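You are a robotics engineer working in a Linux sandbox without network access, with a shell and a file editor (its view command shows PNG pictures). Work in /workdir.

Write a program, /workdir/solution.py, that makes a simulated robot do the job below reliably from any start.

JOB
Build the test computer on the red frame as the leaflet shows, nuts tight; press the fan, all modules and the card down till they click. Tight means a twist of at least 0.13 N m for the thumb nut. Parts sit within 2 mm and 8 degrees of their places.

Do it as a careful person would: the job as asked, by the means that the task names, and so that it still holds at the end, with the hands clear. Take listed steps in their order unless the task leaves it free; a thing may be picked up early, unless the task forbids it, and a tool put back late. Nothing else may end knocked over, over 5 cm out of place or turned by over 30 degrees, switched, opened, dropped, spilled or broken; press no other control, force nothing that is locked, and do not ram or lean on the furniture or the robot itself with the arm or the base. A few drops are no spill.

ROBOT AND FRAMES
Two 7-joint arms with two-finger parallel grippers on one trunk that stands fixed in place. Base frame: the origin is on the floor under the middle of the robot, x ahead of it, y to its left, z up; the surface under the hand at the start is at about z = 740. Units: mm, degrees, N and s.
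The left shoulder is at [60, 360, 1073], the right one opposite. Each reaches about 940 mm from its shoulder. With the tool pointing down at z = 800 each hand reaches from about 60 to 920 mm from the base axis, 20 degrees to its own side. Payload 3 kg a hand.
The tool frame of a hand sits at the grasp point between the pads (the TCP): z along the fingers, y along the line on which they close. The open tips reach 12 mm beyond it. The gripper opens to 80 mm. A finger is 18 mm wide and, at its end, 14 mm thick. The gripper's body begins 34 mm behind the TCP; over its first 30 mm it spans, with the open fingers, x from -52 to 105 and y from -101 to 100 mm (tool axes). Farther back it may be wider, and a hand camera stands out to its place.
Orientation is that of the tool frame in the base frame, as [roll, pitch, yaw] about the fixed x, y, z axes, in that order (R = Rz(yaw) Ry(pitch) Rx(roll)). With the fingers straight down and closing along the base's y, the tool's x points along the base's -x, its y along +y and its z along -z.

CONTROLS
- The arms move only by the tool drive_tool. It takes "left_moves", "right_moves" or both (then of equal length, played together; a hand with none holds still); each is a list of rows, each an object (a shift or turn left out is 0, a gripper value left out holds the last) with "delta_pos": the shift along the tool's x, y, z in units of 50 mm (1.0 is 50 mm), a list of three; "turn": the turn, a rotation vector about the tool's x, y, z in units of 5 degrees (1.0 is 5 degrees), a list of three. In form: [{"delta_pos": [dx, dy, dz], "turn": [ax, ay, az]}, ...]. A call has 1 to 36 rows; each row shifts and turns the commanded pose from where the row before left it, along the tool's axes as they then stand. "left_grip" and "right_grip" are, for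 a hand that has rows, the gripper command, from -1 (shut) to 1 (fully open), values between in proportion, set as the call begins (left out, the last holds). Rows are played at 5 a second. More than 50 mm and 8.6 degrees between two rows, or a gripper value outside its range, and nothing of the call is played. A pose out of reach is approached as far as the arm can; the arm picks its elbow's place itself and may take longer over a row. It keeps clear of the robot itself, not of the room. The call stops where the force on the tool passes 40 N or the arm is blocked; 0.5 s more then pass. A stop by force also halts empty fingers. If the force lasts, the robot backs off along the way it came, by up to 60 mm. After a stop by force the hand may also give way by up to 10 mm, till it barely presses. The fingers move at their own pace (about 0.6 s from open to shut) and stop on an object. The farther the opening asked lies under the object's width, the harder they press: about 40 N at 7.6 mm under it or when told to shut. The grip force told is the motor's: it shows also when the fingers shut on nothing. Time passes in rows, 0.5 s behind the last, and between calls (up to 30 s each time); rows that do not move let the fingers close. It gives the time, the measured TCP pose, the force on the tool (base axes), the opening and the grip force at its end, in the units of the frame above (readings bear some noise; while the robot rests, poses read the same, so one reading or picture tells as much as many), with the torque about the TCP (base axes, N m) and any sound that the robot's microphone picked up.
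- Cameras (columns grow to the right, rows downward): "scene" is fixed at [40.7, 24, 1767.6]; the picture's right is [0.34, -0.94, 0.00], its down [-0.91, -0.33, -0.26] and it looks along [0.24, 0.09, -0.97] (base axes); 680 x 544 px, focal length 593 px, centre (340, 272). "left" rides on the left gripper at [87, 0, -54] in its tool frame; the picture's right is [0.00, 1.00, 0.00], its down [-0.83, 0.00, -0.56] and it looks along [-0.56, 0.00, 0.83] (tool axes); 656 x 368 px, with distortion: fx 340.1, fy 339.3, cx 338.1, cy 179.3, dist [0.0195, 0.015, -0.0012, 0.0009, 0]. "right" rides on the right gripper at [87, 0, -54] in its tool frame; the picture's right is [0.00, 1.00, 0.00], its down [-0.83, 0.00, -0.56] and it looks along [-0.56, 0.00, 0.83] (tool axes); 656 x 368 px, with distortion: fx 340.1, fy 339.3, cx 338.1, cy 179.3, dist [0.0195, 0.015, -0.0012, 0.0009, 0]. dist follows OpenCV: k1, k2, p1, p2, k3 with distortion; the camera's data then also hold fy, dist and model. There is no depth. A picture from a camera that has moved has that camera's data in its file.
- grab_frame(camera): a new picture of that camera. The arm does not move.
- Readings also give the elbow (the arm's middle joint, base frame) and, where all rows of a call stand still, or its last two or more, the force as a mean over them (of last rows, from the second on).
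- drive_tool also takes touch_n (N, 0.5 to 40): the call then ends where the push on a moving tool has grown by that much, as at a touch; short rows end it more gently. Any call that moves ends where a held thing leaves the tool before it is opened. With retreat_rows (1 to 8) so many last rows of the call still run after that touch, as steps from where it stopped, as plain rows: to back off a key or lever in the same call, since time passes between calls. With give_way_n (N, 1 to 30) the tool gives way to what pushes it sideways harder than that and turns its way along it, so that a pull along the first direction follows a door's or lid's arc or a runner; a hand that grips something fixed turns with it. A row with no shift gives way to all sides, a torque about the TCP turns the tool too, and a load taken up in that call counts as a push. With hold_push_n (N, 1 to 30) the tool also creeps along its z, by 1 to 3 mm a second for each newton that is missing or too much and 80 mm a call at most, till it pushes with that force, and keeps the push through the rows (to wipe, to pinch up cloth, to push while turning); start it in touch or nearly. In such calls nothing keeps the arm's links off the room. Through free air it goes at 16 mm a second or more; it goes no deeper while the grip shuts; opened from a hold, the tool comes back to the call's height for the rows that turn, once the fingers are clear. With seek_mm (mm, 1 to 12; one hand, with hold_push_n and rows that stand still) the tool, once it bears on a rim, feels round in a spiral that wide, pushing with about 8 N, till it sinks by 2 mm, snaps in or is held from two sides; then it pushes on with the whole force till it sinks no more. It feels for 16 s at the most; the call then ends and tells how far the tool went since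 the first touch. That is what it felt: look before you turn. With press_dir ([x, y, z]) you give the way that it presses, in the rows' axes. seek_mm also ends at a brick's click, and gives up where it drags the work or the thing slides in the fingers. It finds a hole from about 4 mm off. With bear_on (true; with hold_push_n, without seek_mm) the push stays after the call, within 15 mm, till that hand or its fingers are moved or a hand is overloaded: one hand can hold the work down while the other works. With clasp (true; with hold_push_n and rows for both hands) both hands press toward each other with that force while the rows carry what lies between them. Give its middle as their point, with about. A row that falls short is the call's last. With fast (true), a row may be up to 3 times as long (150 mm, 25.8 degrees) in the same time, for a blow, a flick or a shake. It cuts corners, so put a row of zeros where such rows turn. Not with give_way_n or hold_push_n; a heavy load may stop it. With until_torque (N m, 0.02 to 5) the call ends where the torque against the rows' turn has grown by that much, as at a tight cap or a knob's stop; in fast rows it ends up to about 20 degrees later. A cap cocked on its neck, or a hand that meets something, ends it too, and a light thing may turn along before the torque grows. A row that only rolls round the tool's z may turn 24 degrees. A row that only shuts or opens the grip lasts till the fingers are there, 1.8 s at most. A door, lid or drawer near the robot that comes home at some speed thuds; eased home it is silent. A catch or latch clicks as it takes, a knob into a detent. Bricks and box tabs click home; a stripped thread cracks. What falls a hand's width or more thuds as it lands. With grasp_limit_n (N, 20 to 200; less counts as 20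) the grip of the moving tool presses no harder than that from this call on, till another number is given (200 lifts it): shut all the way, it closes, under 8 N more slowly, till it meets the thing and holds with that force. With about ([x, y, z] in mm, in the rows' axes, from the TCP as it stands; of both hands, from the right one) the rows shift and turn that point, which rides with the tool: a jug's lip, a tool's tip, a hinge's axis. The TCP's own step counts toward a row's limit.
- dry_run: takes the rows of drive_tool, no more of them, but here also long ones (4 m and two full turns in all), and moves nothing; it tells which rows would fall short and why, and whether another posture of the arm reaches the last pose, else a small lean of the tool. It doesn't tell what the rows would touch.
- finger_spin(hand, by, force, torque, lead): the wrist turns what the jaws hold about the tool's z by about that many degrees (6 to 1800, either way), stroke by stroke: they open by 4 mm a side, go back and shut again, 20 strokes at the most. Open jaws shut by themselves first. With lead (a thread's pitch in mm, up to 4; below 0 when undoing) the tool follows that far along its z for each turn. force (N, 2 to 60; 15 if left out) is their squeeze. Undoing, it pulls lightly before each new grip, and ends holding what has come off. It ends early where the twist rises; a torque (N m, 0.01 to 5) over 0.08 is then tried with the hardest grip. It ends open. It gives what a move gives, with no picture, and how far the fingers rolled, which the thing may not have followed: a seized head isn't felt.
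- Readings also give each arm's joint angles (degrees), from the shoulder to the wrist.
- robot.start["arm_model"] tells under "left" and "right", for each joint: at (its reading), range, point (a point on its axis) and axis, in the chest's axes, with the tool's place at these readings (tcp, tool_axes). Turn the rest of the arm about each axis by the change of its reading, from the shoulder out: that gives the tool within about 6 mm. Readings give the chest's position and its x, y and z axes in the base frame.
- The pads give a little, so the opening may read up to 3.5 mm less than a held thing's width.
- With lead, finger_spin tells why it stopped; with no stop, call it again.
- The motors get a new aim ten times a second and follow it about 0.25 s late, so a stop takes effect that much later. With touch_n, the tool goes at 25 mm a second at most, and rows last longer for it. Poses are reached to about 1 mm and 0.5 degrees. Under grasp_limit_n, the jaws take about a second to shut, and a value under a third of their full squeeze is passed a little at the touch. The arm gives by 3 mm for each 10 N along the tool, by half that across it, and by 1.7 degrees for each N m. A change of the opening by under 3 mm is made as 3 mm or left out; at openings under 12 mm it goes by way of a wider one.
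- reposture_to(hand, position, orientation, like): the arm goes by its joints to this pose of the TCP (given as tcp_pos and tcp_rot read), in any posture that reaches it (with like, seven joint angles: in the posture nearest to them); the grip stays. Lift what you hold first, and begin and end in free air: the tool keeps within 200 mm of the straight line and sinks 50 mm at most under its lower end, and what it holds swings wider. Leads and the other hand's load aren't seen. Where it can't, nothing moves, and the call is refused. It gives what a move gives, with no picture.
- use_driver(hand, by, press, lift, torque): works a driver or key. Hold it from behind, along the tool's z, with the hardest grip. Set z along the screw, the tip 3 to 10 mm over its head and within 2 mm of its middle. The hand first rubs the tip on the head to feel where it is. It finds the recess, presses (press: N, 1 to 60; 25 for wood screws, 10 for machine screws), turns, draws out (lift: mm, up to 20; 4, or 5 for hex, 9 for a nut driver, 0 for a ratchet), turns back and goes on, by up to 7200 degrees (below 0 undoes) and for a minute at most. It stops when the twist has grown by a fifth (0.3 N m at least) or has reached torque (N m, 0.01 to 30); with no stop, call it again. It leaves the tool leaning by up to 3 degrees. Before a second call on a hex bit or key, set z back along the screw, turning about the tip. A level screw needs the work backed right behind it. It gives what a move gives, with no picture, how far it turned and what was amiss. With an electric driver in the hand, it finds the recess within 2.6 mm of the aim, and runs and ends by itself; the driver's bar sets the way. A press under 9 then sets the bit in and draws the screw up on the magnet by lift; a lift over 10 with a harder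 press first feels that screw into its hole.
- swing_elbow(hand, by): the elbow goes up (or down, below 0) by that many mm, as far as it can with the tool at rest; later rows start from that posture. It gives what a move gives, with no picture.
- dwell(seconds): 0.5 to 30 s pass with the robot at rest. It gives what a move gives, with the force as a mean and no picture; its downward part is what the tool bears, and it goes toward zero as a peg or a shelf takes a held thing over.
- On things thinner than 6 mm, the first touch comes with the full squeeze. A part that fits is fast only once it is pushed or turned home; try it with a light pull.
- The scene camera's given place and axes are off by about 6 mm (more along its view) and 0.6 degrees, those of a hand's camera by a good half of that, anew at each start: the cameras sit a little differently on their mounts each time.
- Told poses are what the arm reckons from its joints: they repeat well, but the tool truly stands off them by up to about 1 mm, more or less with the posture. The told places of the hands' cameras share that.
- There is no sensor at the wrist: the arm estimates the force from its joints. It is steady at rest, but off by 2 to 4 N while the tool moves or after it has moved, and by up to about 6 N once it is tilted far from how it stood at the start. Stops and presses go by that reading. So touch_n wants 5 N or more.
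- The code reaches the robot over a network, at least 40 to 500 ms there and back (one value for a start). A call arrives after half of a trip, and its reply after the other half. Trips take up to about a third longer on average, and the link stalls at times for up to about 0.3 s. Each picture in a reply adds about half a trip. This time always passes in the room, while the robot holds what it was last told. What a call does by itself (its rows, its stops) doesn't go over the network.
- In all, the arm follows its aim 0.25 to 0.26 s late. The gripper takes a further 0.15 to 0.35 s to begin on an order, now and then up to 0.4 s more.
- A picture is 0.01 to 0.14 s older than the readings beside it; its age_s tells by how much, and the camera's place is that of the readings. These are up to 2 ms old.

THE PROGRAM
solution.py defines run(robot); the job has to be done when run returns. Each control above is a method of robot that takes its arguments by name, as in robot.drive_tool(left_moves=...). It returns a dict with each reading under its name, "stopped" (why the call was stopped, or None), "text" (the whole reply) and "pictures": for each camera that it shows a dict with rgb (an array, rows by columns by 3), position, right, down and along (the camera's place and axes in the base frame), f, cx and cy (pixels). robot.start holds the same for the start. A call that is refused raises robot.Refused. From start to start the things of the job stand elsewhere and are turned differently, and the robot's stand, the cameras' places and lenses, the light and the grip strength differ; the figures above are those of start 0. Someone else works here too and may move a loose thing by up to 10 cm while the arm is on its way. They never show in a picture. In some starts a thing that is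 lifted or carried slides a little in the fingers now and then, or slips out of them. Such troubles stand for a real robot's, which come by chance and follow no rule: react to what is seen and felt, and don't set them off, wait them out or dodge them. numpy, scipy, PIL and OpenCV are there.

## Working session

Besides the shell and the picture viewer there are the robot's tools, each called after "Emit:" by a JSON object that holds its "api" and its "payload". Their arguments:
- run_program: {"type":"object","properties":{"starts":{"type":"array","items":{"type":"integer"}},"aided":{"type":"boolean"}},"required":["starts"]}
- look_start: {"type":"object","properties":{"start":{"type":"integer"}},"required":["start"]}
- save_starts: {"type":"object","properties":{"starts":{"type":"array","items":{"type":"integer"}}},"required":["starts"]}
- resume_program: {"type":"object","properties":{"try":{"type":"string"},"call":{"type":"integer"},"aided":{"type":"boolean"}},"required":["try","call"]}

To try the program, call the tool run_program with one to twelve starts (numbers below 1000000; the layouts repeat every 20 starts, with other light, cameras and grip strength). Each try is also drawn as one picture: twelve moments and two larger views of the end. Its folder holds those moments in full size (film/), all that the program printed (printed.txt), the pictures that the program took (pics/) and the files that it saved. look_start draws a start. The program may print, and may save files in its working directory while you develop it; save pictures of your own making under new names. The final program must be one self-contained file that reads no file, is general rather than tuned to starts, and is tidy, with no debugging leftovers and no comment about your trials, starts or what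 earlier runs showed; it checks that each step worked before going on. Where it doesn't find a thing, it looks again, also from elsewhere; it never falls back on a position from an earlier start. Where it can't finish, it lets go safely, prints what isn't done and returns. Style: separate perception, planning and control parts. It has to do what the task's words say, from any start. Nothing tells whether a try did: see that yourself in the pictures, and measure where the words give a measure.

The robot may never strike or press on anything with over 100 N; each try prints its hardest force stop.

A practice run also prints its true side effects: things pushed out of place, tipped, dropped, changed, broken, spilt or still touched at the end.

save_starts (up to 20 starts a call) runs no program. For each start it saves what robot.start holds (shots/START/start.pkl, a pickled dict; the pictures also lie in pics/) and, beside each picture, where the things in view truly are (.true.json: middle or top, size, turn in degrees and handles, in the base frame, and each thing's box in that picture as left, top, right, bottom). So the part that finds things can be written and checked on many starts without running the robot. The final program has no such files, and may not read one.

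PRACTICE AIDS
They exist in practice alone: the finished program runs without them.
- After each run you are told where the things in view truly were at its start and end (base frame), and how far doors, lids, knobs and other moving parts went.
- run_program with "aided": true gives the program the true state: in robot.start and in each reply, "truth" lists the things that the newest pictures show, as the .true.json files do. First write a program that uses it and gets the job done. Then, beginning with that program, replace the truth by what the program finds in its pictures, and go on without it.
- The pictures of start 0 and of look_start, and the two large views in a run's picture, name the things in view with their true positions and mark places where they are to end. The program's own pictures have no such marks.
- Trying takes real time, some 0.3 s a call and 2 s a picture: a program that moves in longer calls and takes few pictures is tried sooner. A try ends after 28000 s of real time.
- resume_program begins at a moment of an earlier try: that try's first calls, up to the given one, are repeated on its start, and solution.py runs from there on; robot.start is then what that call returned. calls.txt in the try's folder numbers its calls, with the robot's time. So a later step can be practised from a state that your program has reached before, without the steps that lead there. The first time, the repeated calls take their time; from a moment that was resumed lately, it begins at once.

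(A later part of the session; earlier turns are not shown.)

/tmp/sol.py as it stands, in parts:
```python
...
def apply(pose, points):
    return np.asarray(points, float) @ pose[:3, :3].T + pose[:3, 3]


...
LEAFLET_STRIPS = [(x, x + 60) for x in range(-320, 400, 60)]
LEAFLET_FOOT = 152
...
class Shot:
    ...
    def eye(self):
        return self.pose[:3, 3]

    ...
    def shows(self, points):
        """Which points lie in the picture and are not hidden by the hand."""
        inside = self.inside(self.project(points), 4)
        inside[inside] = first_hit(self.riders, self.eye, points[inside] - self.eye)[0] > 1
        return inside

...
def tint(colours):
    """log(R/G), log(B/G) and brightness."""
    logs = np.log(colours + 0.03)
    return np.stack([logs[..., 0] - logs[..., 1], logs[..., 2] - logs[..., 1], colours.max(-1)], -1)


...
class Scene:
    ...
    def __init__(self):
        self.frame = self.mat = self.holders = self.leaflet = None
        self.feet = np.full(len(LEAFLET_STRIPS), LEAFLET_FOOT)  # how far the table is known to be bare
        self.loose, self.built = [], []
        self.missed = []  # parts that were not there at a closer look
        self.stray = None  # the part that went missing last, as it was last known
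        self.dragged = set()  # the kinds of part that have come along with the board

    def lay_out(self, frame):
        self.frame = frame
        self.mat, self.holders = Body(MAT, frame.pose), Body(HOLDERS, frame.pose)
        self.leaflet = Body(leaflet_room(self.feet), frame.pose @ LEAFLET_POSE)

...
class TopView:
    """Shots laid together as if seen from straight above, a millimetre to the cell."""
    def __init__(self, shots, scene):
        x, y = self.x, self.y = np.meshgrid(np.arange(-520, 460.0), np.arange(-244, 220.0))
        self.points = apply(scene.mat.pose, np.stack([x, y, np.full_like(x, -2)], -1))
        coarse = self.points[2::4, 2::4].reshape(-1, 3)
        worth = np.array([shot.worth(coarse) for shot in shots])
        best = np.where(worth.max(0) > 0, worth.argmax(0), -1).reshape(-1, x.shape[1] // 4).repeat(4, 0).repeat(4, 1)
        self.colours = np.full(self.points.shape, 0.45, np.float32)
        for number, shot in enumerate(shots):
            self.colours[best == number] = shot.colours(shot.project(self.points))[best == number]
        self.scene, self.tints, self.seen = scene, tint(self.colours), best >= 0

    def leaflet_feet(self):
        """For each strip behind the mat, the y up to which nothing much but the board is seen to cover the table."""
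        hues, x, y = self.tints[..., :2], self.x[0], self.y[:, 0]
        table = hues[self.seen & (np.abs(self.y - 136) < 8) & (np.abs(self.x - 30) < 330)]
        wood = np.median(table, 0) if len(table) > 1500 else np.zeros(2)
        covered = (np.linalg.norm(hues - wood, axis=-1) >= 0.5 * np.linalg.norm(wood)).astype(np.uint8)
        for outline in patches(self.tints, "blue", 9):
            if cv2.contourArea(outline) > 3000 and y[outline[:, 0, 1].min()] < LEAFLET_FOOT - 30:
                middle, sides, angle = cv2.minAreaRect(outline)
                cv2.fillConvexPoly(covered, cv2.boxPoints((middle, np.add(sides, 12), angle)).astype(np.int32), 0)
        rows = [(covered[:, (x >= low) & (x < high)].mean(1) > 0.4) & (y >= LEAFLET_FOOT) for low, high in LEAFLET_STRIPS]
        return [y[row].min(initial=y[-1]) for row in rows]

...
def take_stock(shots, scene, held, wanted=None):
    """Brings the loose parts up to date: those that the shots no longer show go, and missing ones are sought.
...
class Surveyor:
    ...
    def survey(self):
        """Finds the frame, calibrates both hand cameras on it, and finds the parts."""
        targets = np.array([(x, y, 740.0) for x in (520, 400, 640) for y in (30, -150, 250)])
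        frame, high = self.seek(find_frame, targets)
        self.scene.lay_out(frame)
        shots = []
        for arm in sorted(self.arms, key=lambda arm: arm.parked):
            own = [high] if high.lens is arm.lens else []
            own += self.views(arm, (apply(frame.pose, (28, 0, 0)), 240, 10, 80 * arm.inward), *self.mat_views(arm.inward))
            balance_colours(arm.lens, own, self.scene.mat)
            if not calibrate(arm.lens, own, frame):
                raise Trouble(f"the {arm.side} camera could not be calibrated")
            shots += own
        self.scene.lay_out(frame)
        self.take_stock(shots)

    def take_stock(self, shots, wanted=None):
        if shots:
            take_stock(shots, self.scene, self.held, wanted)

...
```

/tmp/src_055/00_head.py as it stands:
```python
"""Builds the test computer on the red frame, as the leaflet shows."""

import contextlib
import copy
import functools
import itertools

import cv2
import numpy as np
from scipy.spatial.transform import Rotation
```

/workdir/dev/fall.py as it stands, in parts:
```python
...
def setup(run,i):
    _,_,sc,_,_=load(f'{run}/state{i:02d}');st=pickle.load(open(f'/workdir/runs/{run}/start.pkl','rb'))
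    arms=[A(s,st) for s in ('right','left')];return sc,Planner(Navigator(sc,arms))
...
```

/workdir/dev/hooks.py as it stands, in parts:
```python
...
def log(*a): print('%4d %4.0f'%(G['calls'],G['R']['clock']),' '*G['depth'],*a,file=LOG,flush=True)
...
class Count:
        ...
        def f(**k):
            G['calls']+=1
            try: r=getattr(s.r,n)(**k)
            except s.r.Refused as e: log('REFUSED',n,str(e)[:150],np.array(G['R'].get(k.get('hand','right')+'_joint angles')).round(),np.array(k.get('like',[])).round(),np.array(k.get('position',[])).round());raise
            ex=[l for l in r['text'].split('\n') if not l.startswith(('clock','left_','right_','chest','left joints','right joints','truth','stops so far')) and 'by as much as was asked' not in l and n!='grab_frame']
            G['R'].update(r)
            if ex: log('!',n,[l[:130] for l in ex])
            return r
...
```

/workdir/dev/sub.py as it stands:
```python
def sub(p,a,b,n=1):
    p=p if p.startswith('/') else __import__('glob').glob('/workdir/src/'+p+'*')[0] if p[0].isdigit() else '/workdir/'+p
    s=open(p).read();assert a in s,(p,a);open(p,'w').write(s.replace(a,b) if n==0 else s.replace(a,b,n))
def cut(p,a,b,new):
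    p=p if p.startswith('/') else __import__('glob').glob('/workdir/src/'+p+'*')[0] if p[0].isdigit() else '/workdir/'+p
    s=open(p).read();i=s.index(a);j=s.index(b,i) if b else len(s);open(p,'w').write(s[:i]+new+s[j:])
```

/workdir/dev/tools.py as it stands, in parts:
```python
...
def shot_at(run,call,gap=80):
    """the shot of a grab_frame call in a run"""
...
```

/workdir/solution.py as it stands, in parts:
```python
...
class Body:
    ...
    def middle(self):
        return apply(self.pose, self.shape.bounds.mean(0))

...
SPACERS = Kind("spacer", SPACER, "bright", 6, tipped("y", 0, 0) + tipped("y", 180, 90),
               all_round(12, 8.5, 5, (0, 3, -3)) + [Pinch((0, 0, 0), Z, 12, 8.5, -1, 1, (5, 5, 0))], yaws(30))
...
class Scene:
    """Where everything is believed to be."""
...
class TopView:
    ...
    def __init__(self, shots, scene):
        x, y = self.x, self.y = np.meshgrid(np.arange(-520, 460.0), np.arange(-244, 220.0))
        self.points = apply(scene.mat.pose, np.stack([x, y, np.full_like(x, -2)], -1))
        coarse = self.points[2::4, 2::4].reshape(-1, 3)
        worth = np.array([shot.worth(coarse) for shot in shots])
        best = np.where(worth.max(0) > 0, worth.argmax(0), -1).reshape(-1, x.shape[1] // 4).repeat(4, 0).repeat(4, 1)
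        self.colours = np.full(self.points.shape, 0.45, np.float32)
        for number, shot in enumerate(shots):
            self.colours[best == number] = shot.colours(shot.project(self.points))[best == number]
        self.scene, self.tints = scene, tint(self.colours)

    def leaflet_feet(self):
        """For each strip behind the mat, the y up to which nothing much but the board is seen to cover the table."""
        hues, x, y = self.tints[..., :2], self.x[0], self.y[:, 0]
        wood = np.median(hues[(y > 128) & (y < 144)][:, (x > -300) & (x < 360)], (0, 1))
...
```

```bash
cd /workdir; cat dev/build.sh; cat src/60_arm.py
```

```text
#!/bin/bash
# build.sh out [extra files]: concatenates src
cd /workdir; out=$1; shift
python3 - "$out" "$@" <<'P'
import sys,glob
fs=sorted(glob.glob('src/*.py'))+sys.argv[2:]
open(sys.argv[1],'w').write('\n\n\n'.join(open(f).read().strip('\n') for f in fs)+'\n')
P
# ----------------------------------------------------------------------------
# Control, first part: one arm with its gripper and camera, and its travels
# ----------------------------------------------------------------------------

PARKING = {"left": placed(DOWN, (330, 620, 1030)), "right": placed(DOWN, (330, -620, 1030))}
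DRIFT = 0.2  # how far the tool slides away from the shoulder for each mm by which it is pressed down


class Trouble(Exception):
    """Something did not go as planned."""


class Refusal(Trouble):
    """The robot has refused a call."""


class Astray(Trouble):
    """The frame is not where it was."""


class Lost(Trouble):
    """A part is not where it was thought to be; it should be sought round there, and round any further points."""

    def __init__(self, message, part, *points):
        super().__init__(f"the {part.kind.name} {message}")
        self.part, self.points = part, [part.middle, *points]


def rows_between(start, goal, stride):
    """Rows along the straight line from one pose to another."""
    step = difference(goal, start)
    poses = poses_between(start, goal, int(max(np.linalg.norm(step[:3]) / stride, np.linalg.norm(step[3:]) / 7)) + 1)
    moves = [inverse(a) @ b for a, b in zip(poses, poses[1:])]
    return [{"delta_pos": (move[:3, 3] / 50).tolist(), "turn": (rotation_vector(move) / 5).tolist()} for move in moves]


class Arm:
    def __init__(self, robot, side, readings):
        self.robot, self.side, self.readings = robot, side, readings
        chest = frame_from(*readings["chest axes"][1:], readings["chest position"])
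        self.kinematics = Kinematics(readings["arm_model"][side], chest)
        self.inward = 1 if side == "right" else -1  # the sense of a yaw toward the other arm
        self.lens = Lens()
        self.mount = inverse(self.pose) @ Shot(readings["pictures"][side], self.lens).told
        self.held = self.pinch = None  # the part in the fingers, posed in the tool's axes, and how it is held
        self.home = None  # where the held part can be put back
        self.parked = self.short = False  # whether it is out of the way, and whether its last rows were out of reach
        self.barred = []  # poses that it has failed to reach
        self.firm = self.examined = False  # whether the held part's pose is known, and borne out from the side
        self.clicked = False
        self.idle = np.zeros(3)  # the force that was read just before the held part touched down

    def reading(self, name):
        return np.array(self.readings[f"{self.side}_{name}"], float)

    @property
    def pose(self):
        pose = shift(*self.reading("tcp_pos"))
        pose[:3, :3] = Rotation.from_euler("xyz", self.reading("tcp_rot"), degrees=True).as_matrix()
        return pose

    @property
    def angles(self):
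        return self.reading("joint angles")

    @property
    def roll_to_middle(self):
        """The roll of the tool that brings the last joint to the middle of its range."""
        return self.kinematics.sense * ((self.kinematics.low + self.kinematics.high) / 2 - self.angles)[6]

    @property
    def gap(self):
        return float(self.reading("finger_gap"))

    @property
    def load(self):
        return (self.reading("force") - self.idle)[2]

    @property
    def grip(self):
        return Grip(self.pinch, inverse(self.held.pose), 0)

    def call(self, control, **arguments):
        try:
            reply = getattr(self.robot, control)(**arguments)
        except self.robot.Refused as refusal:
            raise Refusal(f"{control} was refused: {refusal}") from refusal
        self.readings.update(reply)
        self.clicked |= any(line.startswith("heard") and ("snap" in line or "click" in line)
                            for line in reply["text"].splitlines())
        if self.held and "left the tool" in str(reply["stopped"]):
            self.lose()
        return reply

    def lose(self):
        part, self.held, self.pinch = Part(self.held.kind, self.pose @ self.held.pose), None, None
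        raise Lost("is no longer in the hand", part, self.home[:3, 3])

    def drive(self, rows, gap=None, **options):
        """Plays rows, and tells whether nothing stopped them."""
        if gap is not None:
            options[f"{self.side}_grip"] = float(np.clip(gap / 40 - 1, -1, 1))
        for i in range(0, len(rows), 36):
            reply = self.call("drive_tool", **{f"{self.side}_moves": rows[i:i + 36]}, **options)
            self.short = "out of reach" in reply["text"]
            if reply["stopped"] or self.short:
                return False
        return True

    def rows_to(self, goal, stride=40.0):
        return rows_between(self.pose, goal, stride)

    def glide(self, goal, stride=40.0, **options):
        """Goes straight toward a pose, and tells whether nothing stopped the tool."""
        return self.drive(self.rows_to(goal, stride) + [{}], **options)

    def move(self, goal, stride=40.0, **options):
        """Goes straight to a pose through what should be free air."""
        if np.linalg.norm(difference(goal, self.pose)) < 2 and options.get("gap") is None:
            return
        for _ in range(2):
            if not self.glide(goal, stride, **options):
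                break
            if np.linalg.norm(difference(goal, self.pose)) < 6:
                return
        self.barred += [goal] * self.short
        raise Trouble(f"the {self.side} hand was stopped on its way")

    def settle(self, goal, within=0.35):
        """Corrects the pose in small steps, as the joints stick a little."""
        lever = np.radians(self.held.shape.radius if self.held else 10)
        for _ in range(8):
            error = difference(goal, self.pose)
            across = np.hypot(np.linalg.norm(error[:2]), lever * error[5])
            if across < within and abs(error[2]) < 1.0 and np.linalg.norm(error[3:]) < 0.6:
                return
            large = np.linalg.norm(error[:3]) > 1.5 or np.linalg.norm(error[3:]) > 1.0
            self.glide(nudged(self.pose, error * (1.0 if large else 0.6)))
            within += 0.04

    def touch_down(self, depth, force):
        """Goes straight down till the tool meets this force, by depth at the most."""
        self.idle = self.reading("force")
        self.drive(self.rows_to(raised(self.pose, -depth), 2.0), touch_n=force)

    def lean(self, plumb, down):
        """One small step under load, which also takes back the drift and the tilt that the load brings.

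        The tool gives way to what guides a held part, unless that is a thin one, which would topple.
        """
        error, force = 0.7 * difference(plumb, self.pose), (self.reading("force") - self.idle)[:2]
        give = 0.12 * (force - np.clip(force, -2, 2)) if self.held and not self.held.kind.thin else 0
        drift = DRIFT * down * unit((self.pose[:3, 3] - self.kinematics.shoulder)[:2]) * (self.load > 4)
        aside = np.clip(error[:2] + give, -1, 1) - drift
        return self.drive(self.rows_to(nudged(self.pose, np.r_[aside, -down, error[3:]])) + [{}, {}])

    def bear(self, force, limit):
        """Presses down ever harder toward a pose, till this force is read, a click is heard, or the tool is there."""
        for _ in range(16):
            missing = force - self.reading("force")[2]
            if self.clicked or missing < 1 or self.pose[2, 3] < limit[2, 3]:
                return
            if not self.lean(limit, np.clip(0.3 * missing, 0.8, 2.5)):
                return

    def rock(self, force, limit, ways):
        """Bears on a part while swaying to either side and back, which frees it where it jams, till it clicks."""
        self.bear(force, limit)
        for way, steps in itertools.product(ways, (3, -6, 3)):
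            if self.clicked or self.pose[2, 3] < limit[2, 3]:
                return
            row = {"delta_pos": (np.sign(steps) * 0.8 / 50 * way @ self.pose[:3, :3]).tolist()}
            self.drive([row, {}, {}] * abs(steps))
            self.bear(force, placed(limit, (*self.pose[:2, 3], limit[2, 3])))

    def relieve(self, plumb=None):
        """Comes up in small steps till the tool barely presses."""
        plumb = self.pose if plumb is None else plumb
        for _ in range(8):
            if self.load < 4.5 or not self.lean(plumb, -min(0.3 * self.load, 2.5)):
                return

    def haul(self, way, forces, length):
        """Keeps up a pull that grows from one force to another, and tells whether the tool has come this far by it."""
        start = self.pose
        for force in np.linspace(*forces, 80):
            missing = force + (self.reading("force") - self.idle) @ way
            if (self.pose - start)[:3, 3] @ way > length:
                return True
            if missing > 2.5:
                self.drive([{"delta_pos": (min(0.2 * missing, 2.5) / 50 * way @ self.pose[:3, :3]).tolist()}, {}, {}])
            else:
                self.call("dwell", seconds=8)
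        return False

    def swing(self, goal):
        """Goes by the joints to a pose in free air, ending in its best posture; tells whether there was a way."""
        try:
            reply = self.call("reposture_to", hand=self.side, position=goal[:3, 3].tolist(),
                              orientation=Rotation.from_matrix(goal[:3, :3]).as_euler("xyz", degrees=True).tolist(),
                              like=self.kinematics.posture(goal)[0].tolist())
        except Refusal:
            return False
        if reply["stopped"]:
            raise Trouble(f"the {self.side} arm was stopped in its swing")
        return True

    def trail(self, goal):
        """Goes by rows along the way of a swing, and swings as soon as that is not refused; tells whether it arrived."""
        end = self.kinematics.posture(goal)[0]
        for share in (0.25, 0.5, 1):
            count = int(share * np.abs(end - self.angles).max() / 4) + 2
            way = np.linspace(self.angles, self.angles + share * (end - self.angles), count)
            poses = [self.pose, *map(self.kinematics.tool_at, way[1:])]
            self.drive([row for a, b in zip(poses, poses[1:]) for row in rows_between(a, b, 30)] + [{}], touch_n=25)
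            if self.swing(goal):
                return True
        return np.linalg.norm(difference(goal, self.pose)) < 20

    def set_gap(self, gap):
        self.drive([{}], gap=gap)

    def let_go(self, gap):
        self.set_gap(gap)
        self.held = self.pinch = None

    def look(self):
        """A shot whose camera is tied to the TCP's reading, so that both share the arm's error."""
        shot = Shot(self.call("grab_frame", camera=self.side)["pictures"][self.side], self.lens)
        shot.tool = placed(shot.told @ inverse(self.mount), self.pose[:3, 3])
        shot.told = shot.tool @ self.mount
        shot.riders = [Body(fingers(round(self.gap)), shot.tool)]
        return shot


class Pilot:
    """Takes one hand at a time from place to place, with the other out of its way."""

    def __init__(self, navigator):
        self.navigator = navigator

    def go(self, arm, goal, gap=None):
        for other in self.navigator.arms:
            if other is not arm:
                self.park(other)
        self.travel(arm, goal, gap)

    def park(self, arm):
        if not arm.parked:
            self.travel(arm, PARKING[arm.side])
            arm.parked = True

    def travel(self, arm, goal, gap=None):
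        arm.parked = False
        if not self.navigator.straight(arm, goal):
            arm.move(self.navigator.perch(arm, arm.pose))
            perch = self.navigator.perch(arm, goal)
            if not (self.swing(arm, perch) or self.swing_outside(arm, perch) or self.trail(arm, perch)):
                arm.barred.append(goal)
                raise Trouble(f"the {arm.side} arm found no way")
        arm.move(goal, gap=gap)

    def swing(self, arm, goal):
        return any(all(arm.swing(station) for station in route) for route in self.navigator.routes(arm, goal))

    def swing_outside(self, arm, goal):
        """Where a swing near the trunk is refused, it is made farther out."""
        start, end = self.navigator.porch(arm, arm.pose), self.navigator.porch(arm, goal)
        arm.move(start)
        if not self.swing(arm, end):
            return False
        arm.move(goal)
        return True

    def trail(self, arm, goal):
        route = next(self.navigator.routes(arm, goal), None)
        return route is not None and all(arm.swing(station) or arm.trail(station) for station in route)
```

```bash
cd /workdir; cat > /tmp/t_g.py <<'EOF'
import sys;sys.path.insert(0,'/workdir/dev')
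from fall import *
from tools import shot_at
r='063_start620';sc,pl=setup(r,0);d='/workdir/runs/'+r
grabs=[int(l.split()[0]) for l in open(d+'/calls.txt') if l.strip().endswith('grab_frame')]
refs=[int(l.split()[0]) for l in open(d+'/log.txt') if 'REFUSED' in l]
def num(g):
    c=g
    while c-sum(x<c for x in refs)!=g or c in refs: c+=1
    return c
ims=[]
for g in grabs:
    s=shot_at(r,num(g))
    if s.eye[2]>930 and s.shows(apply(sc.mat.pose,[(u,170,-10) for u in range(-300,380,40)])).any():
        v=TopView([s],sc);f=v.leaflet_feet()
        if f[7]>165: print(num(g),np.array(f).astype(int));ims.append((np.clip(v.colours,0,1)**0.75*255).astype('uint8')[200:,:,::-1])
cv2.imwrite('/tmp/m1.png',np.vstack(ims[:3]))
EOF
dev/py /tmp/t_g.py
```

```text
1037 [152 152 152 152 152 152 152 219 152 152 152 152]
```

View /tmp/m1.png

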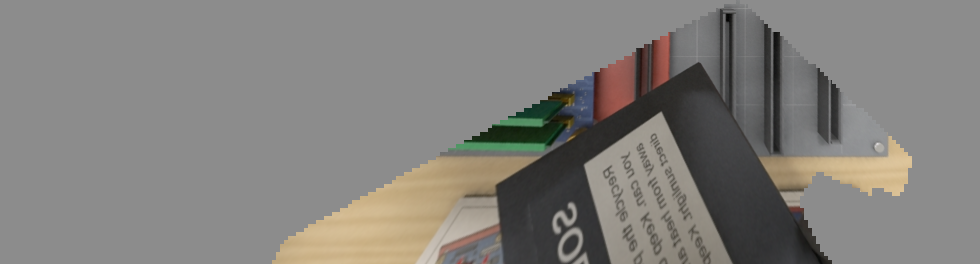

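```bash
cd /workdir; cat > dev/e.py <<'EOF'
from sub import *
sub('35','''        self.feet = np.full(len(LEAFLET_STRIPS), LEAFLET_FOOT)  # how far the table is known to be bare
''','''        self.wood = np.zeros(2)  # the table's hue
        self.feet = np.full(len(LEAFLET_STRIPS), LEAFLET_FOOT)  # how far the table is known to be bare
''')
sub('35','''        self.scene, self.tints, self.seen = scene, tint(self.colours), best >= 0
''','''        self.scene, self.tints = scene, tint(self.colours)

    def table_hue(self):
        return np.median(self.tints[(np.abs(self.y - 136) < 8) & (np.abs(self.x - 30) < 330), :2], 0)
''')
sub('35','''        hues, x, y = self.tints[..., :2], self.x[0], self.y[:, 0]
        table = hues[self.seen & (np.abs(self.y - 136) < 8) & (np.abs(self.x - 30) < 330)]
        wood = np.median(table, 0) if len(table) > 1500 else np.zeros(2)
''','''        hues, wood, x, y = self.tints[..., :2], self.scene.wood, self.x[0], self.y[:, 0]
''')
sub('65','''        self.scene.lay_out(frame)
        self.take_stock(shots)
''','''        self.scene.lay_out(frame)
        self.scene.wood = TopView(shots, self.scene).table_hue()
        self.take_stock(shots)
''')
EOF
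dev/py dev/e.py
cat > /tmp/t_f.py <<'EOF'
import sys;sys.path.insert(0,'/workdir/dev')
from fall import *
from tools import shot_at
half=int(sys.argv[1])
for n in list(range(600,624))[half::2]:
    if n==611: continue
    r='06%d_start%d'%(2+(n>611),n);sc,pl=setup(r,0);d='/workdir/runs/'+r
    grabs=[int(l.split()[0]) for l in open(d+'/calls.txt') if l.strip().endswith('grab_frame')]
    refs=[int(l.split()[0]) for l in open(d+'/log.txt') if 'REFUSED' in l]
    def num(g):
        c=g
        while c-sum(x<c for x in refs)!=g or c in refs: c+=1
        return c
    end=[int(l.split()[0]) for l in open(d+'/log.txt') if '=== step 0' in l][0]
    v=TopView([shot_at(r,num(g)) for g in grabs if num(g)<=end],sc);sc.wood=v.table_hue()
    first=np.array(v.leaflet_feet());best=first.copy()
    for g in [g for g in grabs if num(g)>end]:
        s=shot_at(r,num(g))
        if s.eye[2]>930 and s.shows(apply(sc.mat.pose,[(u,170,-10) for u in range(-300,380,40)])).any():
            best=np.maximum(best,TopView([s],sc).leaflet_feet())
    print(n,first.astype(int),(best-first).astype(int),sc.wood,flush=True)
EOF
(timeout 280 dev/py /tmp/t_f.py 0 > /tmp/o0 2>&1 & sleep 2; timeout 280 dev/py /tmp/t_f.py 1 > /tmp/o1 2>&1; wait); cat /tmp/o0 /tmp/o1
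```

```text
600 [216 219 219 219 160 160 159 159 158 155 154 216] [3 0 0 0 0 0 0 0 0 1 0 0] [ 0.17 -0.31]
602 [219 219 219 193 188 192 196 201 205 209 213 219] [0 0 0 3 2 2 2 1 0 1 2 0] [ 0.16 -0.3 ]
604 [219 219 219 164 176 179 182 184 188 191 195 219] [ 0  0  0 10  0  0  0  0  0  0  9  0] [ 0.15 -0.28]
606 [216 167 173 181 188 196 204 212 219 219 219 219] [3 0 0 0 0 0 0 0 0 0 0 0] [ 0.15 -0.31]
608 [216 216 208 183 190 197 204 211 216 216 219 219] [3 3 0 0 0 0 0 0 0 3 0 0] [ 0.15 -0.31]
610 [219 219 198 196 192 189 187 184 180 216 219 219] [0 0 0 0 0 0 0 0 0 0 0 0] [ 0.17 -0.32]
612 [219 219 219 205 162 161 163 165 166 168 170 219] [0 0 0 0 0 0 0 0 1 0 1 0] [ 0.16 -0.3 ]
614 [219 219 216 156 193 189 184 181 177 173 171 216] [ 0  0  3 48  3  3  4  2  2  1  1  3] [ 0.16 -0.31]
616 [216 219 187 187 186 186 187 186 185 184 219 219] [3 0 2 1 1 0 0 0 0 6 0 0] [ 0.16 -0.3 ]
618 [219 219 219 211 200 189 177 165 158 219 219 219] [0 0 0 0 0 0 0 0 0 0 0 0] [ 0.15 -0.28]
620 [219 219 219 219 161 160 159 160 159 155 154 208] [ 0  0  0  0  1  0  1  0  0  2  2 11] [ 0.16 -0.32]
622 [219 219 219 195 188 193 197 203 205 209 213 219] [0 0 0 0 0 0 0 0 0 0 0 0] [ 0.17 -0.31]
601 [219 219 216 180 185 192 199 205 212 212 219 212] [0 0 3 0 0 0 0 0 0 0 0 0] [ 0.15 -0.3 ]
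603 [219 219 219 219 179 174 169 165 158 152 152 208] [0 0 0 0 1 0 0 0 0 0 0 0] [ 0.16 -0.31]
605 [219 185 181 164 175 172 168 165 219 152 219 219] [ 0  0  0 14  0  0  3  3  0  0  0  0] [ 0.16 -0.3 ]
607 [219 219 219 219 218 208 197 186 176 216 219 219] [0 0 0 0 0 0 0 0 0 3 0 0] [ 0.14 -0.32]
609 [216 219 216 152 155 161 167 173 177 185 219 204] [ 3  0  0  0  0  0  0  0  0  0  0 15] [ 0.15 -0.3 ]
613 [219 219 152 152 154 159 163 167 164 212 219 212] [0 0 0 1 4 3 3 3 8 0 0 7] [ 0.16 -0.31]
615 [165 219 219 219 206 201 197 190 184 177 171 219] [0 0 0 0 3 2 0 1 1 2 0 0] [ 0.16 -0.31]
617 [219 189 187 188 186 185 183 184 219 219 219 219] [0 0 1 0 0 0 0 0 0 0 0 0] [ 0.16 -0.32]
619 [215 204 193 184 172 161 152 169 219 219 219 219] [ 0  0  0  0  0  0  0 10  0  0  0  0] [ 0.17 -0.32]
621 [219 219 216 179 184 191 198 206 214 216 219 216] [0 0 3 5 5 5 5 2 0 2 0 3] [ 0.16 -0.31]
623 [219 219 219 219 180 174 169 165 159 152 152 219] [0 0 0 0 0 0 0 0 0 0 0 0] [ 0.17 -0.31]
```

```bash
cd /workdir; cat src/75_fitting.py src/00_head.py
```

```text
# ----------------------------------------------------------------------------
# Control, fourth part: putting a held part in its seat and making it fast
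# ----------------------------------------------------------------------------

HUNT = [(0, 0), (0, 0.9), (0, -0.9), (1.3, 0), (-1.3, 0)]  # where to aim beside a seat, try by try
PITCH = 0.7  # of the studs' thread
TWIST = 0.22  # N m, well over what counts as tight
STROKE = 288
OVER_NUT = 12.5  # the height of the TCP at which the turning fingertips pass over the sockets
IN_GRIP = {CARDS: (20, 27, 34)}  # the card tips in its slot once it is let go, so it is pressed harder while held


class Fitter:
    def __init__(self, handler, surveyor):
        self.handler, self.surveyor = handler, surveyor
        self.pilot, self.planner, self.scene = handler.pilot, handler.planner, handler.scene
        self.arm = self.placed = None  # a part that is in its seat but not yet checked, and who put it there
        self.fast = False

    def preview(self, arm, grip, step):
        """Looks at the frame with the empty hand, from where that will hold the board, which hides the frame."""
        shots = []
        for height in (130, 60):
            self.pilot.go(arm, raised(self.scene.seat(step) @ grip.pose, height), WIDEST)
            shots.append(arm.look())
            if not refit_base(self.scene.frame, shots, self.scene):
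                raise Astray("the frame is not where it was")

    def put(self, arm, step):
        """Brings the held part into its seat, and tells whether that could be done as it is held."""
        cost, alike = self.planner.seating(arm, arm.grip, step, arm.pose, slack=12)
        if cost == np.inf or not self.enter(arm, step, alike):
            return False
        if step.fastening == "click":
            self.push_home(arm, step.kind, self.scene.seat(step), self.plumb(arm, step, alike),
                           IN_GRIP.get(step.kind, (20,)))
        elif not step.fastening and self.left_to_go(arm, step) > 1.5:
            arm.bear(25, self.plumb(arm, step, alike))
        height = {"screw": self.left_to_go(arm, step), "click": 0 if arm.clicked else 2.8, None: 0}[step.fastening]
        self.arm, self.fast = arm, arm.clicked or not step.fastening
        self.placed = Part(step.kind, raised(self.scene.seat(step) @ alike, height))
        self.scene.built.append(self.placed)
        for part in self.scene.caught_in(Part(BOARDS, arm.home)) if step.kind is BOARDS else ():
            part.pose, part.shots = self.placed.pose @ inverse(arm.home) @ part.pose, []
            self.scene.dragged.add(part.kind)
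        return True

    def goal(self, arm, step, alike, height=0.0):
        return raised(self.scene.seat(step) @ alike @ arm.grip.pose, height)

    def plumb(self, arm, step, alike):
        """A pose somewhat deeper than the seat: straight under the hand, or for a thin part upright in its slot."""
        goal = self.goal(arm, step, alike, -6 if step.kind.thin else -2)
        return goal if step.kind.thin else placed(goal, (*arm.pose[:2, 3], goal[2, 3]))

    @staticmethod
    def push_home(arm, kind, seat, plumb, forces):
        """Presses with one force after the other, rocking a thin part, till it clicks; leaves it upright."""
        for force in forces:
            arm.rock(force, plumb, [seat[:3, 1], seat[:3, 0]][:1 if arm.held else 2] if kind.thin else [])
        if arm.clicked and kind.thin:
            for _ in range(3):
                arm.lean(plumb, np.clip(0.3 * (min(forces) - arm.reading("force")[2]), -2, 2))
        arm.relieve(plumb)

    def left_to_go(self, arm, step):
        """How high the held part stands over its seat."""
        middle = step.kind.shape.bounds.mean(0)
        return float(apply(arm.pose @ arm.held.pose, middle)[2] - apply(self.scene.seat(step), middle)[2])

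    def sight(self, arm, step, shots):
        """Looks at the held part and at what it is to go on."""
        shots = [*shots, self.handler.watch(arm)]
        base = self.scene.base(step)
        if step.kind is not BOARDS and not refit_base(self.scene.landmark if step.base else base, shots, self.scene):
            raise Astray("the computer is not where it was")
        if step.base is SINKS:
            fit(base, shots, np.array([0.5, 0.5, 0.1, 0.1, 0.1, 1.0]), self.scene.bodies, (4, 2))
        return shots

    def entered(self, arm, step, goal):
        """Whether the part is in the mouth of its seat; the card's slot is so snug that the card stops right there."""
        depth = -1.0 if step.kind is CARDS else 1.5 if step.fastening == "click" else 2.4
        deep = self.left_to_go(arm, step) < max(step.mouth - depth, 1.7)
        return arm.clicked or deep and np.linalg.norm(difference(goal, arm.pose)[3:]) < 3

    def enter(self, arm, step, alike):
        """Brings the part into the mouth of its seat, feeling round for it where it meets a rim."""
        self.pilot.go(arm, self.goal(arm, step, alike, step.mouth + 45))
        shots = self.sight(arm, step, [])
        for x, y in HUNT:
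            if not arm.firm or self.planner.strain(arm, self.goal(arm, step, alike)) == np.inf:
                break
            arm.move(self.goal(arm, step, alike, step.mouth + 5), stride=20, touch_n=20)
            self.sight(arm, step, shots)
            if not arm.firm:
                break
            goal, shots = self.goal(arm, step, alike, step.mouth + 3), []
            arm.settle(shift(*x * unit(np.cross(goal[:3, 1], -UP)) + y * goal[:3, 1]) @ goal)
            arm.touch_down(self.left_to_go(arm, step) + (-0.5 if step.kind is CELLS else 5), 14)  # a cell would roll
            if not self.entered(arm, step, goal) and self.left_to_go(arm, step) < step.mouth - 0.3:
                ways = [goal[:3, 1]] if step.kind.thin else []
                arm.rock(20 if ways else 24, placed(goal, (*goal[:2, 3], arm.pose[2, 3] - 3)), ways)
            if not self.entered(arm, step, goal) and not step.kind.thin:
                arm.relieve()
                arm.drive([{}] * 3, hold_push_n=12, seek_mm=3, press_dir=(-UP @ arm.pose[:3, :3]).tolist())
            if self.entered(arm, step, goal):
                return True
            arm.relieve()
            arm.move(placed(goal, (*arm.pose[:2, 3], goal[2, 3] + 4)), stride=5)
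        arm.move(raised(arm.pose, 30))
        return False

    def secure(self, step):
        """Makes the placed part fast, lets it go and checks it: by the click, by the twist, or else by eye."""
        arm, part = self.arm, self.placed
        if not self.fast:
            self.fast = self.screw(arm, step) if step.fastening == "screw" else self.press(arm, part)
        self.release(arm)
        if not self.fast:
            raise Trouble(f"the {step.kind.name} does not get fast")
        part.pose = placed(part.pose, (*part.pose[:2, 3], self.scene.seat(step)[2, 3])) if step.fastening else part.pose
        if not step.fastening:
            self.inspect(arm, part)
        self.placed = None

    def release(self, arm):
        """Takes the load off the placed part, lets it go, and draws the hand up."""
        if arm.pose[2, 3] < self.placed.cloud[:, 2].max() + 25:
            arm.relieve()
        if arm.held:
            roomy = hand_room(arm.pose, arm.grip.release, self.scene.obstacles(self.placed)) > 0.3
            arm.let_go(arm.grip.release if roomy else arm.pinch.width + 2.2)
        if arm.pose[2, 3] < self.placed.cloud[:, 2].max() + 25:
            arm.move(raised(arm.pose, 15), stride=5, touch_n=25)
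            arm.move(raised(arm.pose, 35))

    def inspect(self, arm, part, tips=()):
        """Looks whether the placed part is in its seat, also from farther off and from the side; returns it as seen."""
        seen, shots = seated(part, arm.look(), self.scene, tips), []
        for view in ((130 + part.shape.radius, 34, 0), (130 + part.shape.radius, 10, 70 * arm.inward)):
            if seen is None:
                shots += self.surveyor.views(arm, (part.middle, *view))
                seen = seated(part, shots[-1], self.scene, tips) if shots else None
        if seen is None:
            take_back(part, shots, self.scene)
            self.placed = None
            raise Lost("does not sit in its seat", part)
        return seen

    def regrip(self, arm, part):
        """Takes hold of the placed part again, over its middle."""
        plan = self.planner.regrip(arm, part)
        if plan.grip is None:
            raise Trouble(f"the {part.kind.name} cannot be held in its seat")
        self.pilot.go(arm, backed(part.pose @ plan.grip.pose, HOVER), plan.opening)
        self.inspect(arm, part)
        self.pilot.go(arm, backed(part.pose @ plan.grip.pose, HOVER), plan.opening)
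        self.handler.close_on(arm, part, plan.grip)

    def press(self, arm, part):
        """Presses a part with the shut fingertips till it clicks: in the middle, and a thin one also near its ends."""
        self.release(arm)
        self.pilot.go(arm, raised(self.planner.pressing(arm, part), 35), 0)
        seen = self.inspect(arm, part, (8, -8) if part.kind is CARDS else ())
        middle, along = self.planner.pressing(arm, part), part.pose[:3, 0]
        tipped_by = seen.pose[:3, 2] @ along * part.shape.bounds[1, 2] * (seen.tilt > 4)
        for spot in (0, 0.65, -0.65, 0) if part.kind.thin else (0, 0):
            goal = shift(*spot * part.shape.bounds[1, 0] * along) @ middle
            over, tipped_by = shift(*tipped_by * along) @ goal, 0
            self.pilot.go(arm, raised(over, 13), 0)
            arm.settle(raised(over, 11), 0.5)
            arm.touch_down(19, 10)
            self.push_home(arm, part.kind, part.pose, raised(goal, -10), (26,) if spot else (28, 35))
            if not arm.clicked and not part.kind.thin:
                arm.drive(arm.rows_to(raised(arm.pose, -17), 2.0) + [{}])
                arm.relieve(goal)
            if arm.clicked:
                return True
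            arm.move(raised(arm.pose, 14), stride=5)
        return False

    def screw(self, arm, step):
        """Runs the nut down its stud in long strokes of the wrist, then tightens it; tells whether it is tight."""
        if not arm.held:
            self.regrip(arm, self.placed)
        nut, width = apply(arm.pose @ arm.held.pose, (0, 0, 0)), arm.pinch.width
        strokes = 7 if self.left_to_go(arm, step) > 3 else 0

        def upright():
            return frame_from(arm.pose[:3, 1], -UP, (*nut[:2], self.placed.pose[2, 3] + OVER_NUT))

        def roll(angle):
            count = int(abs(angle) / 24.01) + 1
            return [{"turn": [0, 0, angle / count / 5]}] * count

        arm.relieve()
        arm.let_go(width + 5.5)
        for _ in range(strokes):
            if not arm.drive([{}] + arm.rows_to(upright()) + roll(arm.roll_to_middle - STROKE / 2), gap=width + 5.5):
                return False
            arm.settle(upright(), 0.6)
            if not arm.drive([{}, {}] + roll(STROKE), gap=width - 3, until_torque=0.35):
                break
            self.placed.pose = raised(self.placed.pose, -PITCH * STROKE / 360)
        arm.drive([{}] + arm.rows_to(upright()) + roll(arm.roll_to_middle), gap=width + 5.5)
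        for _ in range(3):
            reply = arm.call("finger_spin", hand=arm.side, by=1080, lead=PITCH, torque=TWIST)
            if "torque asked" in str(reply["stopped"]) + reply["text"]:
                return True
        return False
"""Builds the test computer on the red frame, as the leaflet shows."""

import collections
import contextlib
import copy
import functools
import itertools

import cv2
import numpy as np
from scipy.spatial.transform import Rotation
```

```bash
cd /workdir; cp solution.py /tmp/solution_logging_prev.py; dev/build.sh solution.py; python3 -m pyflakes solution.py 2>&1 | head; wc -l solution.py; grep -n "print(\|open(\|pickle\|imwrite\|truth\|DUMP\|RESUME\|time\.\|os\.\|TODO\|debug" solution.py; echo ---; grep -n "#" solution.py | grep -v "# ---" | cut -c1-190; awk 'length>130' solution.py | wc -l
python3 - <<'EOF'
import ast,re
s=open('/workdir/solution.py').read();t=ast.parse(s)
names=[n.name for n in ast.walk(t) if isinstance(n,(ast.FunctionDef,ast.ClassDef))]+[x.id for n in t.body if isinstance(n,ast.Assign) for tt in n.targets for x in ast.walk(tt) if isinstance(x,ast.Name)]
print([n for n in set(names) if len(re.findall(r'\b'+n+r'\b',s))<2])
EOF
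```

```text
python3.13: No module named pyflakes
3189 solution.py
3074:            print(f"Stopped: {trouble}. Not put in: {', '.join(step.kind.name for step in steps)}.")
3185:                print(f"The {arm.side} hand is not clear: {trouble}.")
---
15:# Geometry: poses are 4 x 4 matrices, lengths are mm, angles degrees
115:# Shapes: every thing is a few boxes and cylinders, each of one material
118:# Colour of a material: range of log(R/G), of log(B/G) and of the brightest channel,
119:# in a picture that is balanced so that the mat is grey at 0.45.
127:    "lit": ((-0.08, 0.16), (-0.24, 0.1), (0.62, 2.0)),  # white that faces up
313:# The parts, each in the axes that it has in the finished computer: x toward the drive's
314:# slot, y toward the memory modules, z up.
323:# The frame's origin lies on its top, in the middle of the four studs.
364:# The work mat with what is fixed on it, in the axes of the frame as that stands on it at first.
372:TABLE = np.array([(-520, -238), (438, 220)])  # the part of the table where things may lie
373:FRAME_TOP = 758.0  # the frame on the mat on the table
375:# The room beside and behind the work place in which other things may stand, and that round an arm's column.
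380:# The leaflet leans back behind the mat. Its room is made of strips, each with its foot at a y of its own.
395:SHUT = 0.4  # the opening of fingers with nothing between them is less than this
449:        self.along = np.eye(3)[np.diff(shape.bounds, axis=0)[0, :2].argmax()]  # the longer of its level axes
496:HANDLE = Pinch((130, 0, 14), X, 14.8, 4)  # the frame can be held by the drive's slot
498:# What is in the kit, large parts first.
507:        self.score, self.shots = 1.0, []  # how sure it is that the part is there, and the near shots of it
557:# The hand, in the tool's axes.
559:TIPS = 12.0  # how far the fingertips reach beyond the TCP
578:# The gripper's body, the camera on its bracket, and the wrist.
592:# The sides of the open fingertips that the hand's camera sees.
600:# Perception, first part: pictures, and fitting shapes to their edges
603:EDGE_NOISE = 0.5  # pixels
604:MODEL_ERROR = 0.2  # mm
737:        # A crease within one material shows faintly; an edge with another close beside it is read less exactly.
876:# Perception, second part: finding the frame and the parts
879:SEEN = 0.3  # the agreement from which a thing counts as seen
880:SURE = 0.5  # and that from which no better match is sought
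933:        self.wood = np.zeros(2)  # the table's hue
934:        self.feet = np.full(len(LEAFLET_STRIPS), LEAFLET_FOOT)  # how far the table is known to be bare
936:        self.missed = []  # parts that were not there at a closer look
937:        self.stray = None  # the part that went missing last, as it was last known
938:        self.dragged = set()  # the kinds of part that have come along with the board
982:        if part.kind is CELLS:  # its empty holder passes for it from afar
1237:# Perception, third part: finding a part that has fallen, whatever its pose
1388:# Perception, fourth part: following things from near by
1529:    least = SURE - 0.08 if part.kind is SINKS else SEEN - 0.05  # the sink's fins pass for its edge
1571:# Planning, first part: what the arms can reach
1610:        self.low[3] = max(self.low[3], 35)  # a nearly straight elbow is hard to bend again
1614:        self.sense = np.sign(self.axes[6] @ self.tool[:3, 2])  # how the last joint goes with a roll of the tool
1672:# Planning, second part: room for the hand, and ways through the air
1675:CARRYING_HEIGHT = FRAME_TOP + 110  # of the lowest point of the hand and its load
1792:# Planning, third part: how a part gets from where it lies to its seat
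1795:ON_ITS_SIDE = 20  # the cost of each quarter turn by which a part that is set down still has to be righted
1870:        self.failed = []  # arms and tool poses with which a part could not be taken
1905:                spin = angle_between(alike[:3, 2], UP)  # only the cell can be, and it is best kept as it stood
2135:# Planning, fourth part: sliding a part that cannot be taken where it lies
2170:        self.tried = []  # where parts have been slid from, and in which direction
2256:# Control, first part: one arm with its gripper and camera, and its travels
2260:DRIFT = 0.2  # how far the tool slides away from the shoulder for each mm by which it is pressed down
2296:        self.inward = 1 if side == "right" else -1  # the sense of a yaw toward the other arm
2299:        self.held = self.pinch = None  # the part in the fingers, posed in the tool's axes, and how it is held
2300:        self.home = None  # where the held part can be put back
2301:        self.parked = self.short = False  # whether it is out of the way, and whether its last rows were out of reach
2302:        self.barred = []  # poses that it has failed to reach
2303:        self.firm = self.examined = False  # whether the held part's pose is known, and borne out from the side
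2305:        self.idle = np.zeros(3)  # the force that was read just before the held part touched down
2535:# Control, second part: looking round
2650:# Control, third part: taking a part, setting it down and handing it over
2743:        if arm.gap > grip.pinch.width + 1.5:  # the fingertips may have caught the holder
2839:# Control, fourth part: putting a held part in its seat and making it fast
2842:HUNT = [(0, 0), (0, 0.9), (0, -0.9), (1.3, 0), (-1.3, 0)]  # where to aim beside a seat, try by try
2843:PITCH = 0.7  # of the studs' thread
2844:TWIST = 0.22  # N m, well over what counts as tight
2846:OVER_NUT = 12.5  # the height of the TCP at which the turning fingertips pass over the sockets
2847:IN_GRIP = {CARDS: (20, 27, 34)}  # the card tips in its slot once it is let go, so it is pressed harder while held
2854:        self.arm = self.placed = None  # a part that is in its seat but not yet checked, and who put it there
2937:            arm.touch_down(self.left_to_go(arm, step) + (-0.5 if step.kind is CELLS else 5), 14)  # a cell would roll
3052:# The job
0
['run']
```

```bash
cd /workdir; python3 - <<'EOF'
import symtable,builtins,importlib.util
src=open('solution.py').read()
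spec=importlib.util.spec_from_file_location('s','solution.py');m=importlib.util.module_from_spec(spec);spec.loader.exec_module(m)
def walk(t):
    for s in t.get_symbols():
        if s.is_global() and s.is_referenced() and not hasattr(m,s.get_name()) and not hasattr(builtins,s.get_name()): print('undefined',s.get_name(),t.get_name())
    for c in t.get_children(): walk(c)
walk(symtable.symtable(src,'s','exec'))
for mod in 'collections contextlib copy functools itertools'.split(): print(mod,src.count(mod+'.'))
EOF
rm -rf __pycache__
cat > /tmp/t_e.py <<'EOF'
import sys;sys.path.insert(0,'/workdir/dev')
from fall import *
from tools import shot_at
r='063_start614';old,pl=setup(r,0)
d='/workdir/runs/'+r
grabs=[int(l.split()[0]) for l in open(d+'/calls.txt') if l.strip().endswith('grab_frame')]
shots=[shot_at(r,c) for c in grabs if c<=20]
sc=Scene();sc.lay_out(old.frame);sc.wood=TopView(shots,sc).table_hue();take_stock(shots,sc,[]);print(sc.feet,len(sc.loose))
sp=[p for p in sc.loose if p.kind is SPACERS and p.middle[0]>600][0];sc.loose.remove(sp);sc.missed.append(sp);sc.stray=sp
take_stock([shot_at(r,c) for c in (28,30)],sc,[],SPACERS);print(sc.feet,[(p.middle.round(),round(p.score,2)) for p in sc.loose if p.kind is SPACERS])
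EOF
dev/py /tmp/t_e.py; cp solution.py /tmp/solution_clean_064.py
```

```text
undefined name top
undefined i top
undefined j top
undefined x top
undefined y top
undefined piece top
undefined radius top
undefined z top
undefined along top
undefined across top
undefined off top
undefined angle top
undefined cost top
undefined yaw top
undefined side top
collections 1
contextlib 1
copy 1
functools 4
itertools 14
[219. 219. 216. 156. 193. 189. 184. 181. 177. 173. 171. 216.] 18
[219. 219. 219. 204. 196. 192. 187. 183. 179. 174. 172. 216.] [(array([ 357., -136.,  754.]), np.float64(0.77)), (array([351.,  87., 754.]), np.float64(0.72)), (array([355.,  20., 754.]), np.float64(0.63)), (array([640., 154., 746.]), np.float64(0.63))]
```

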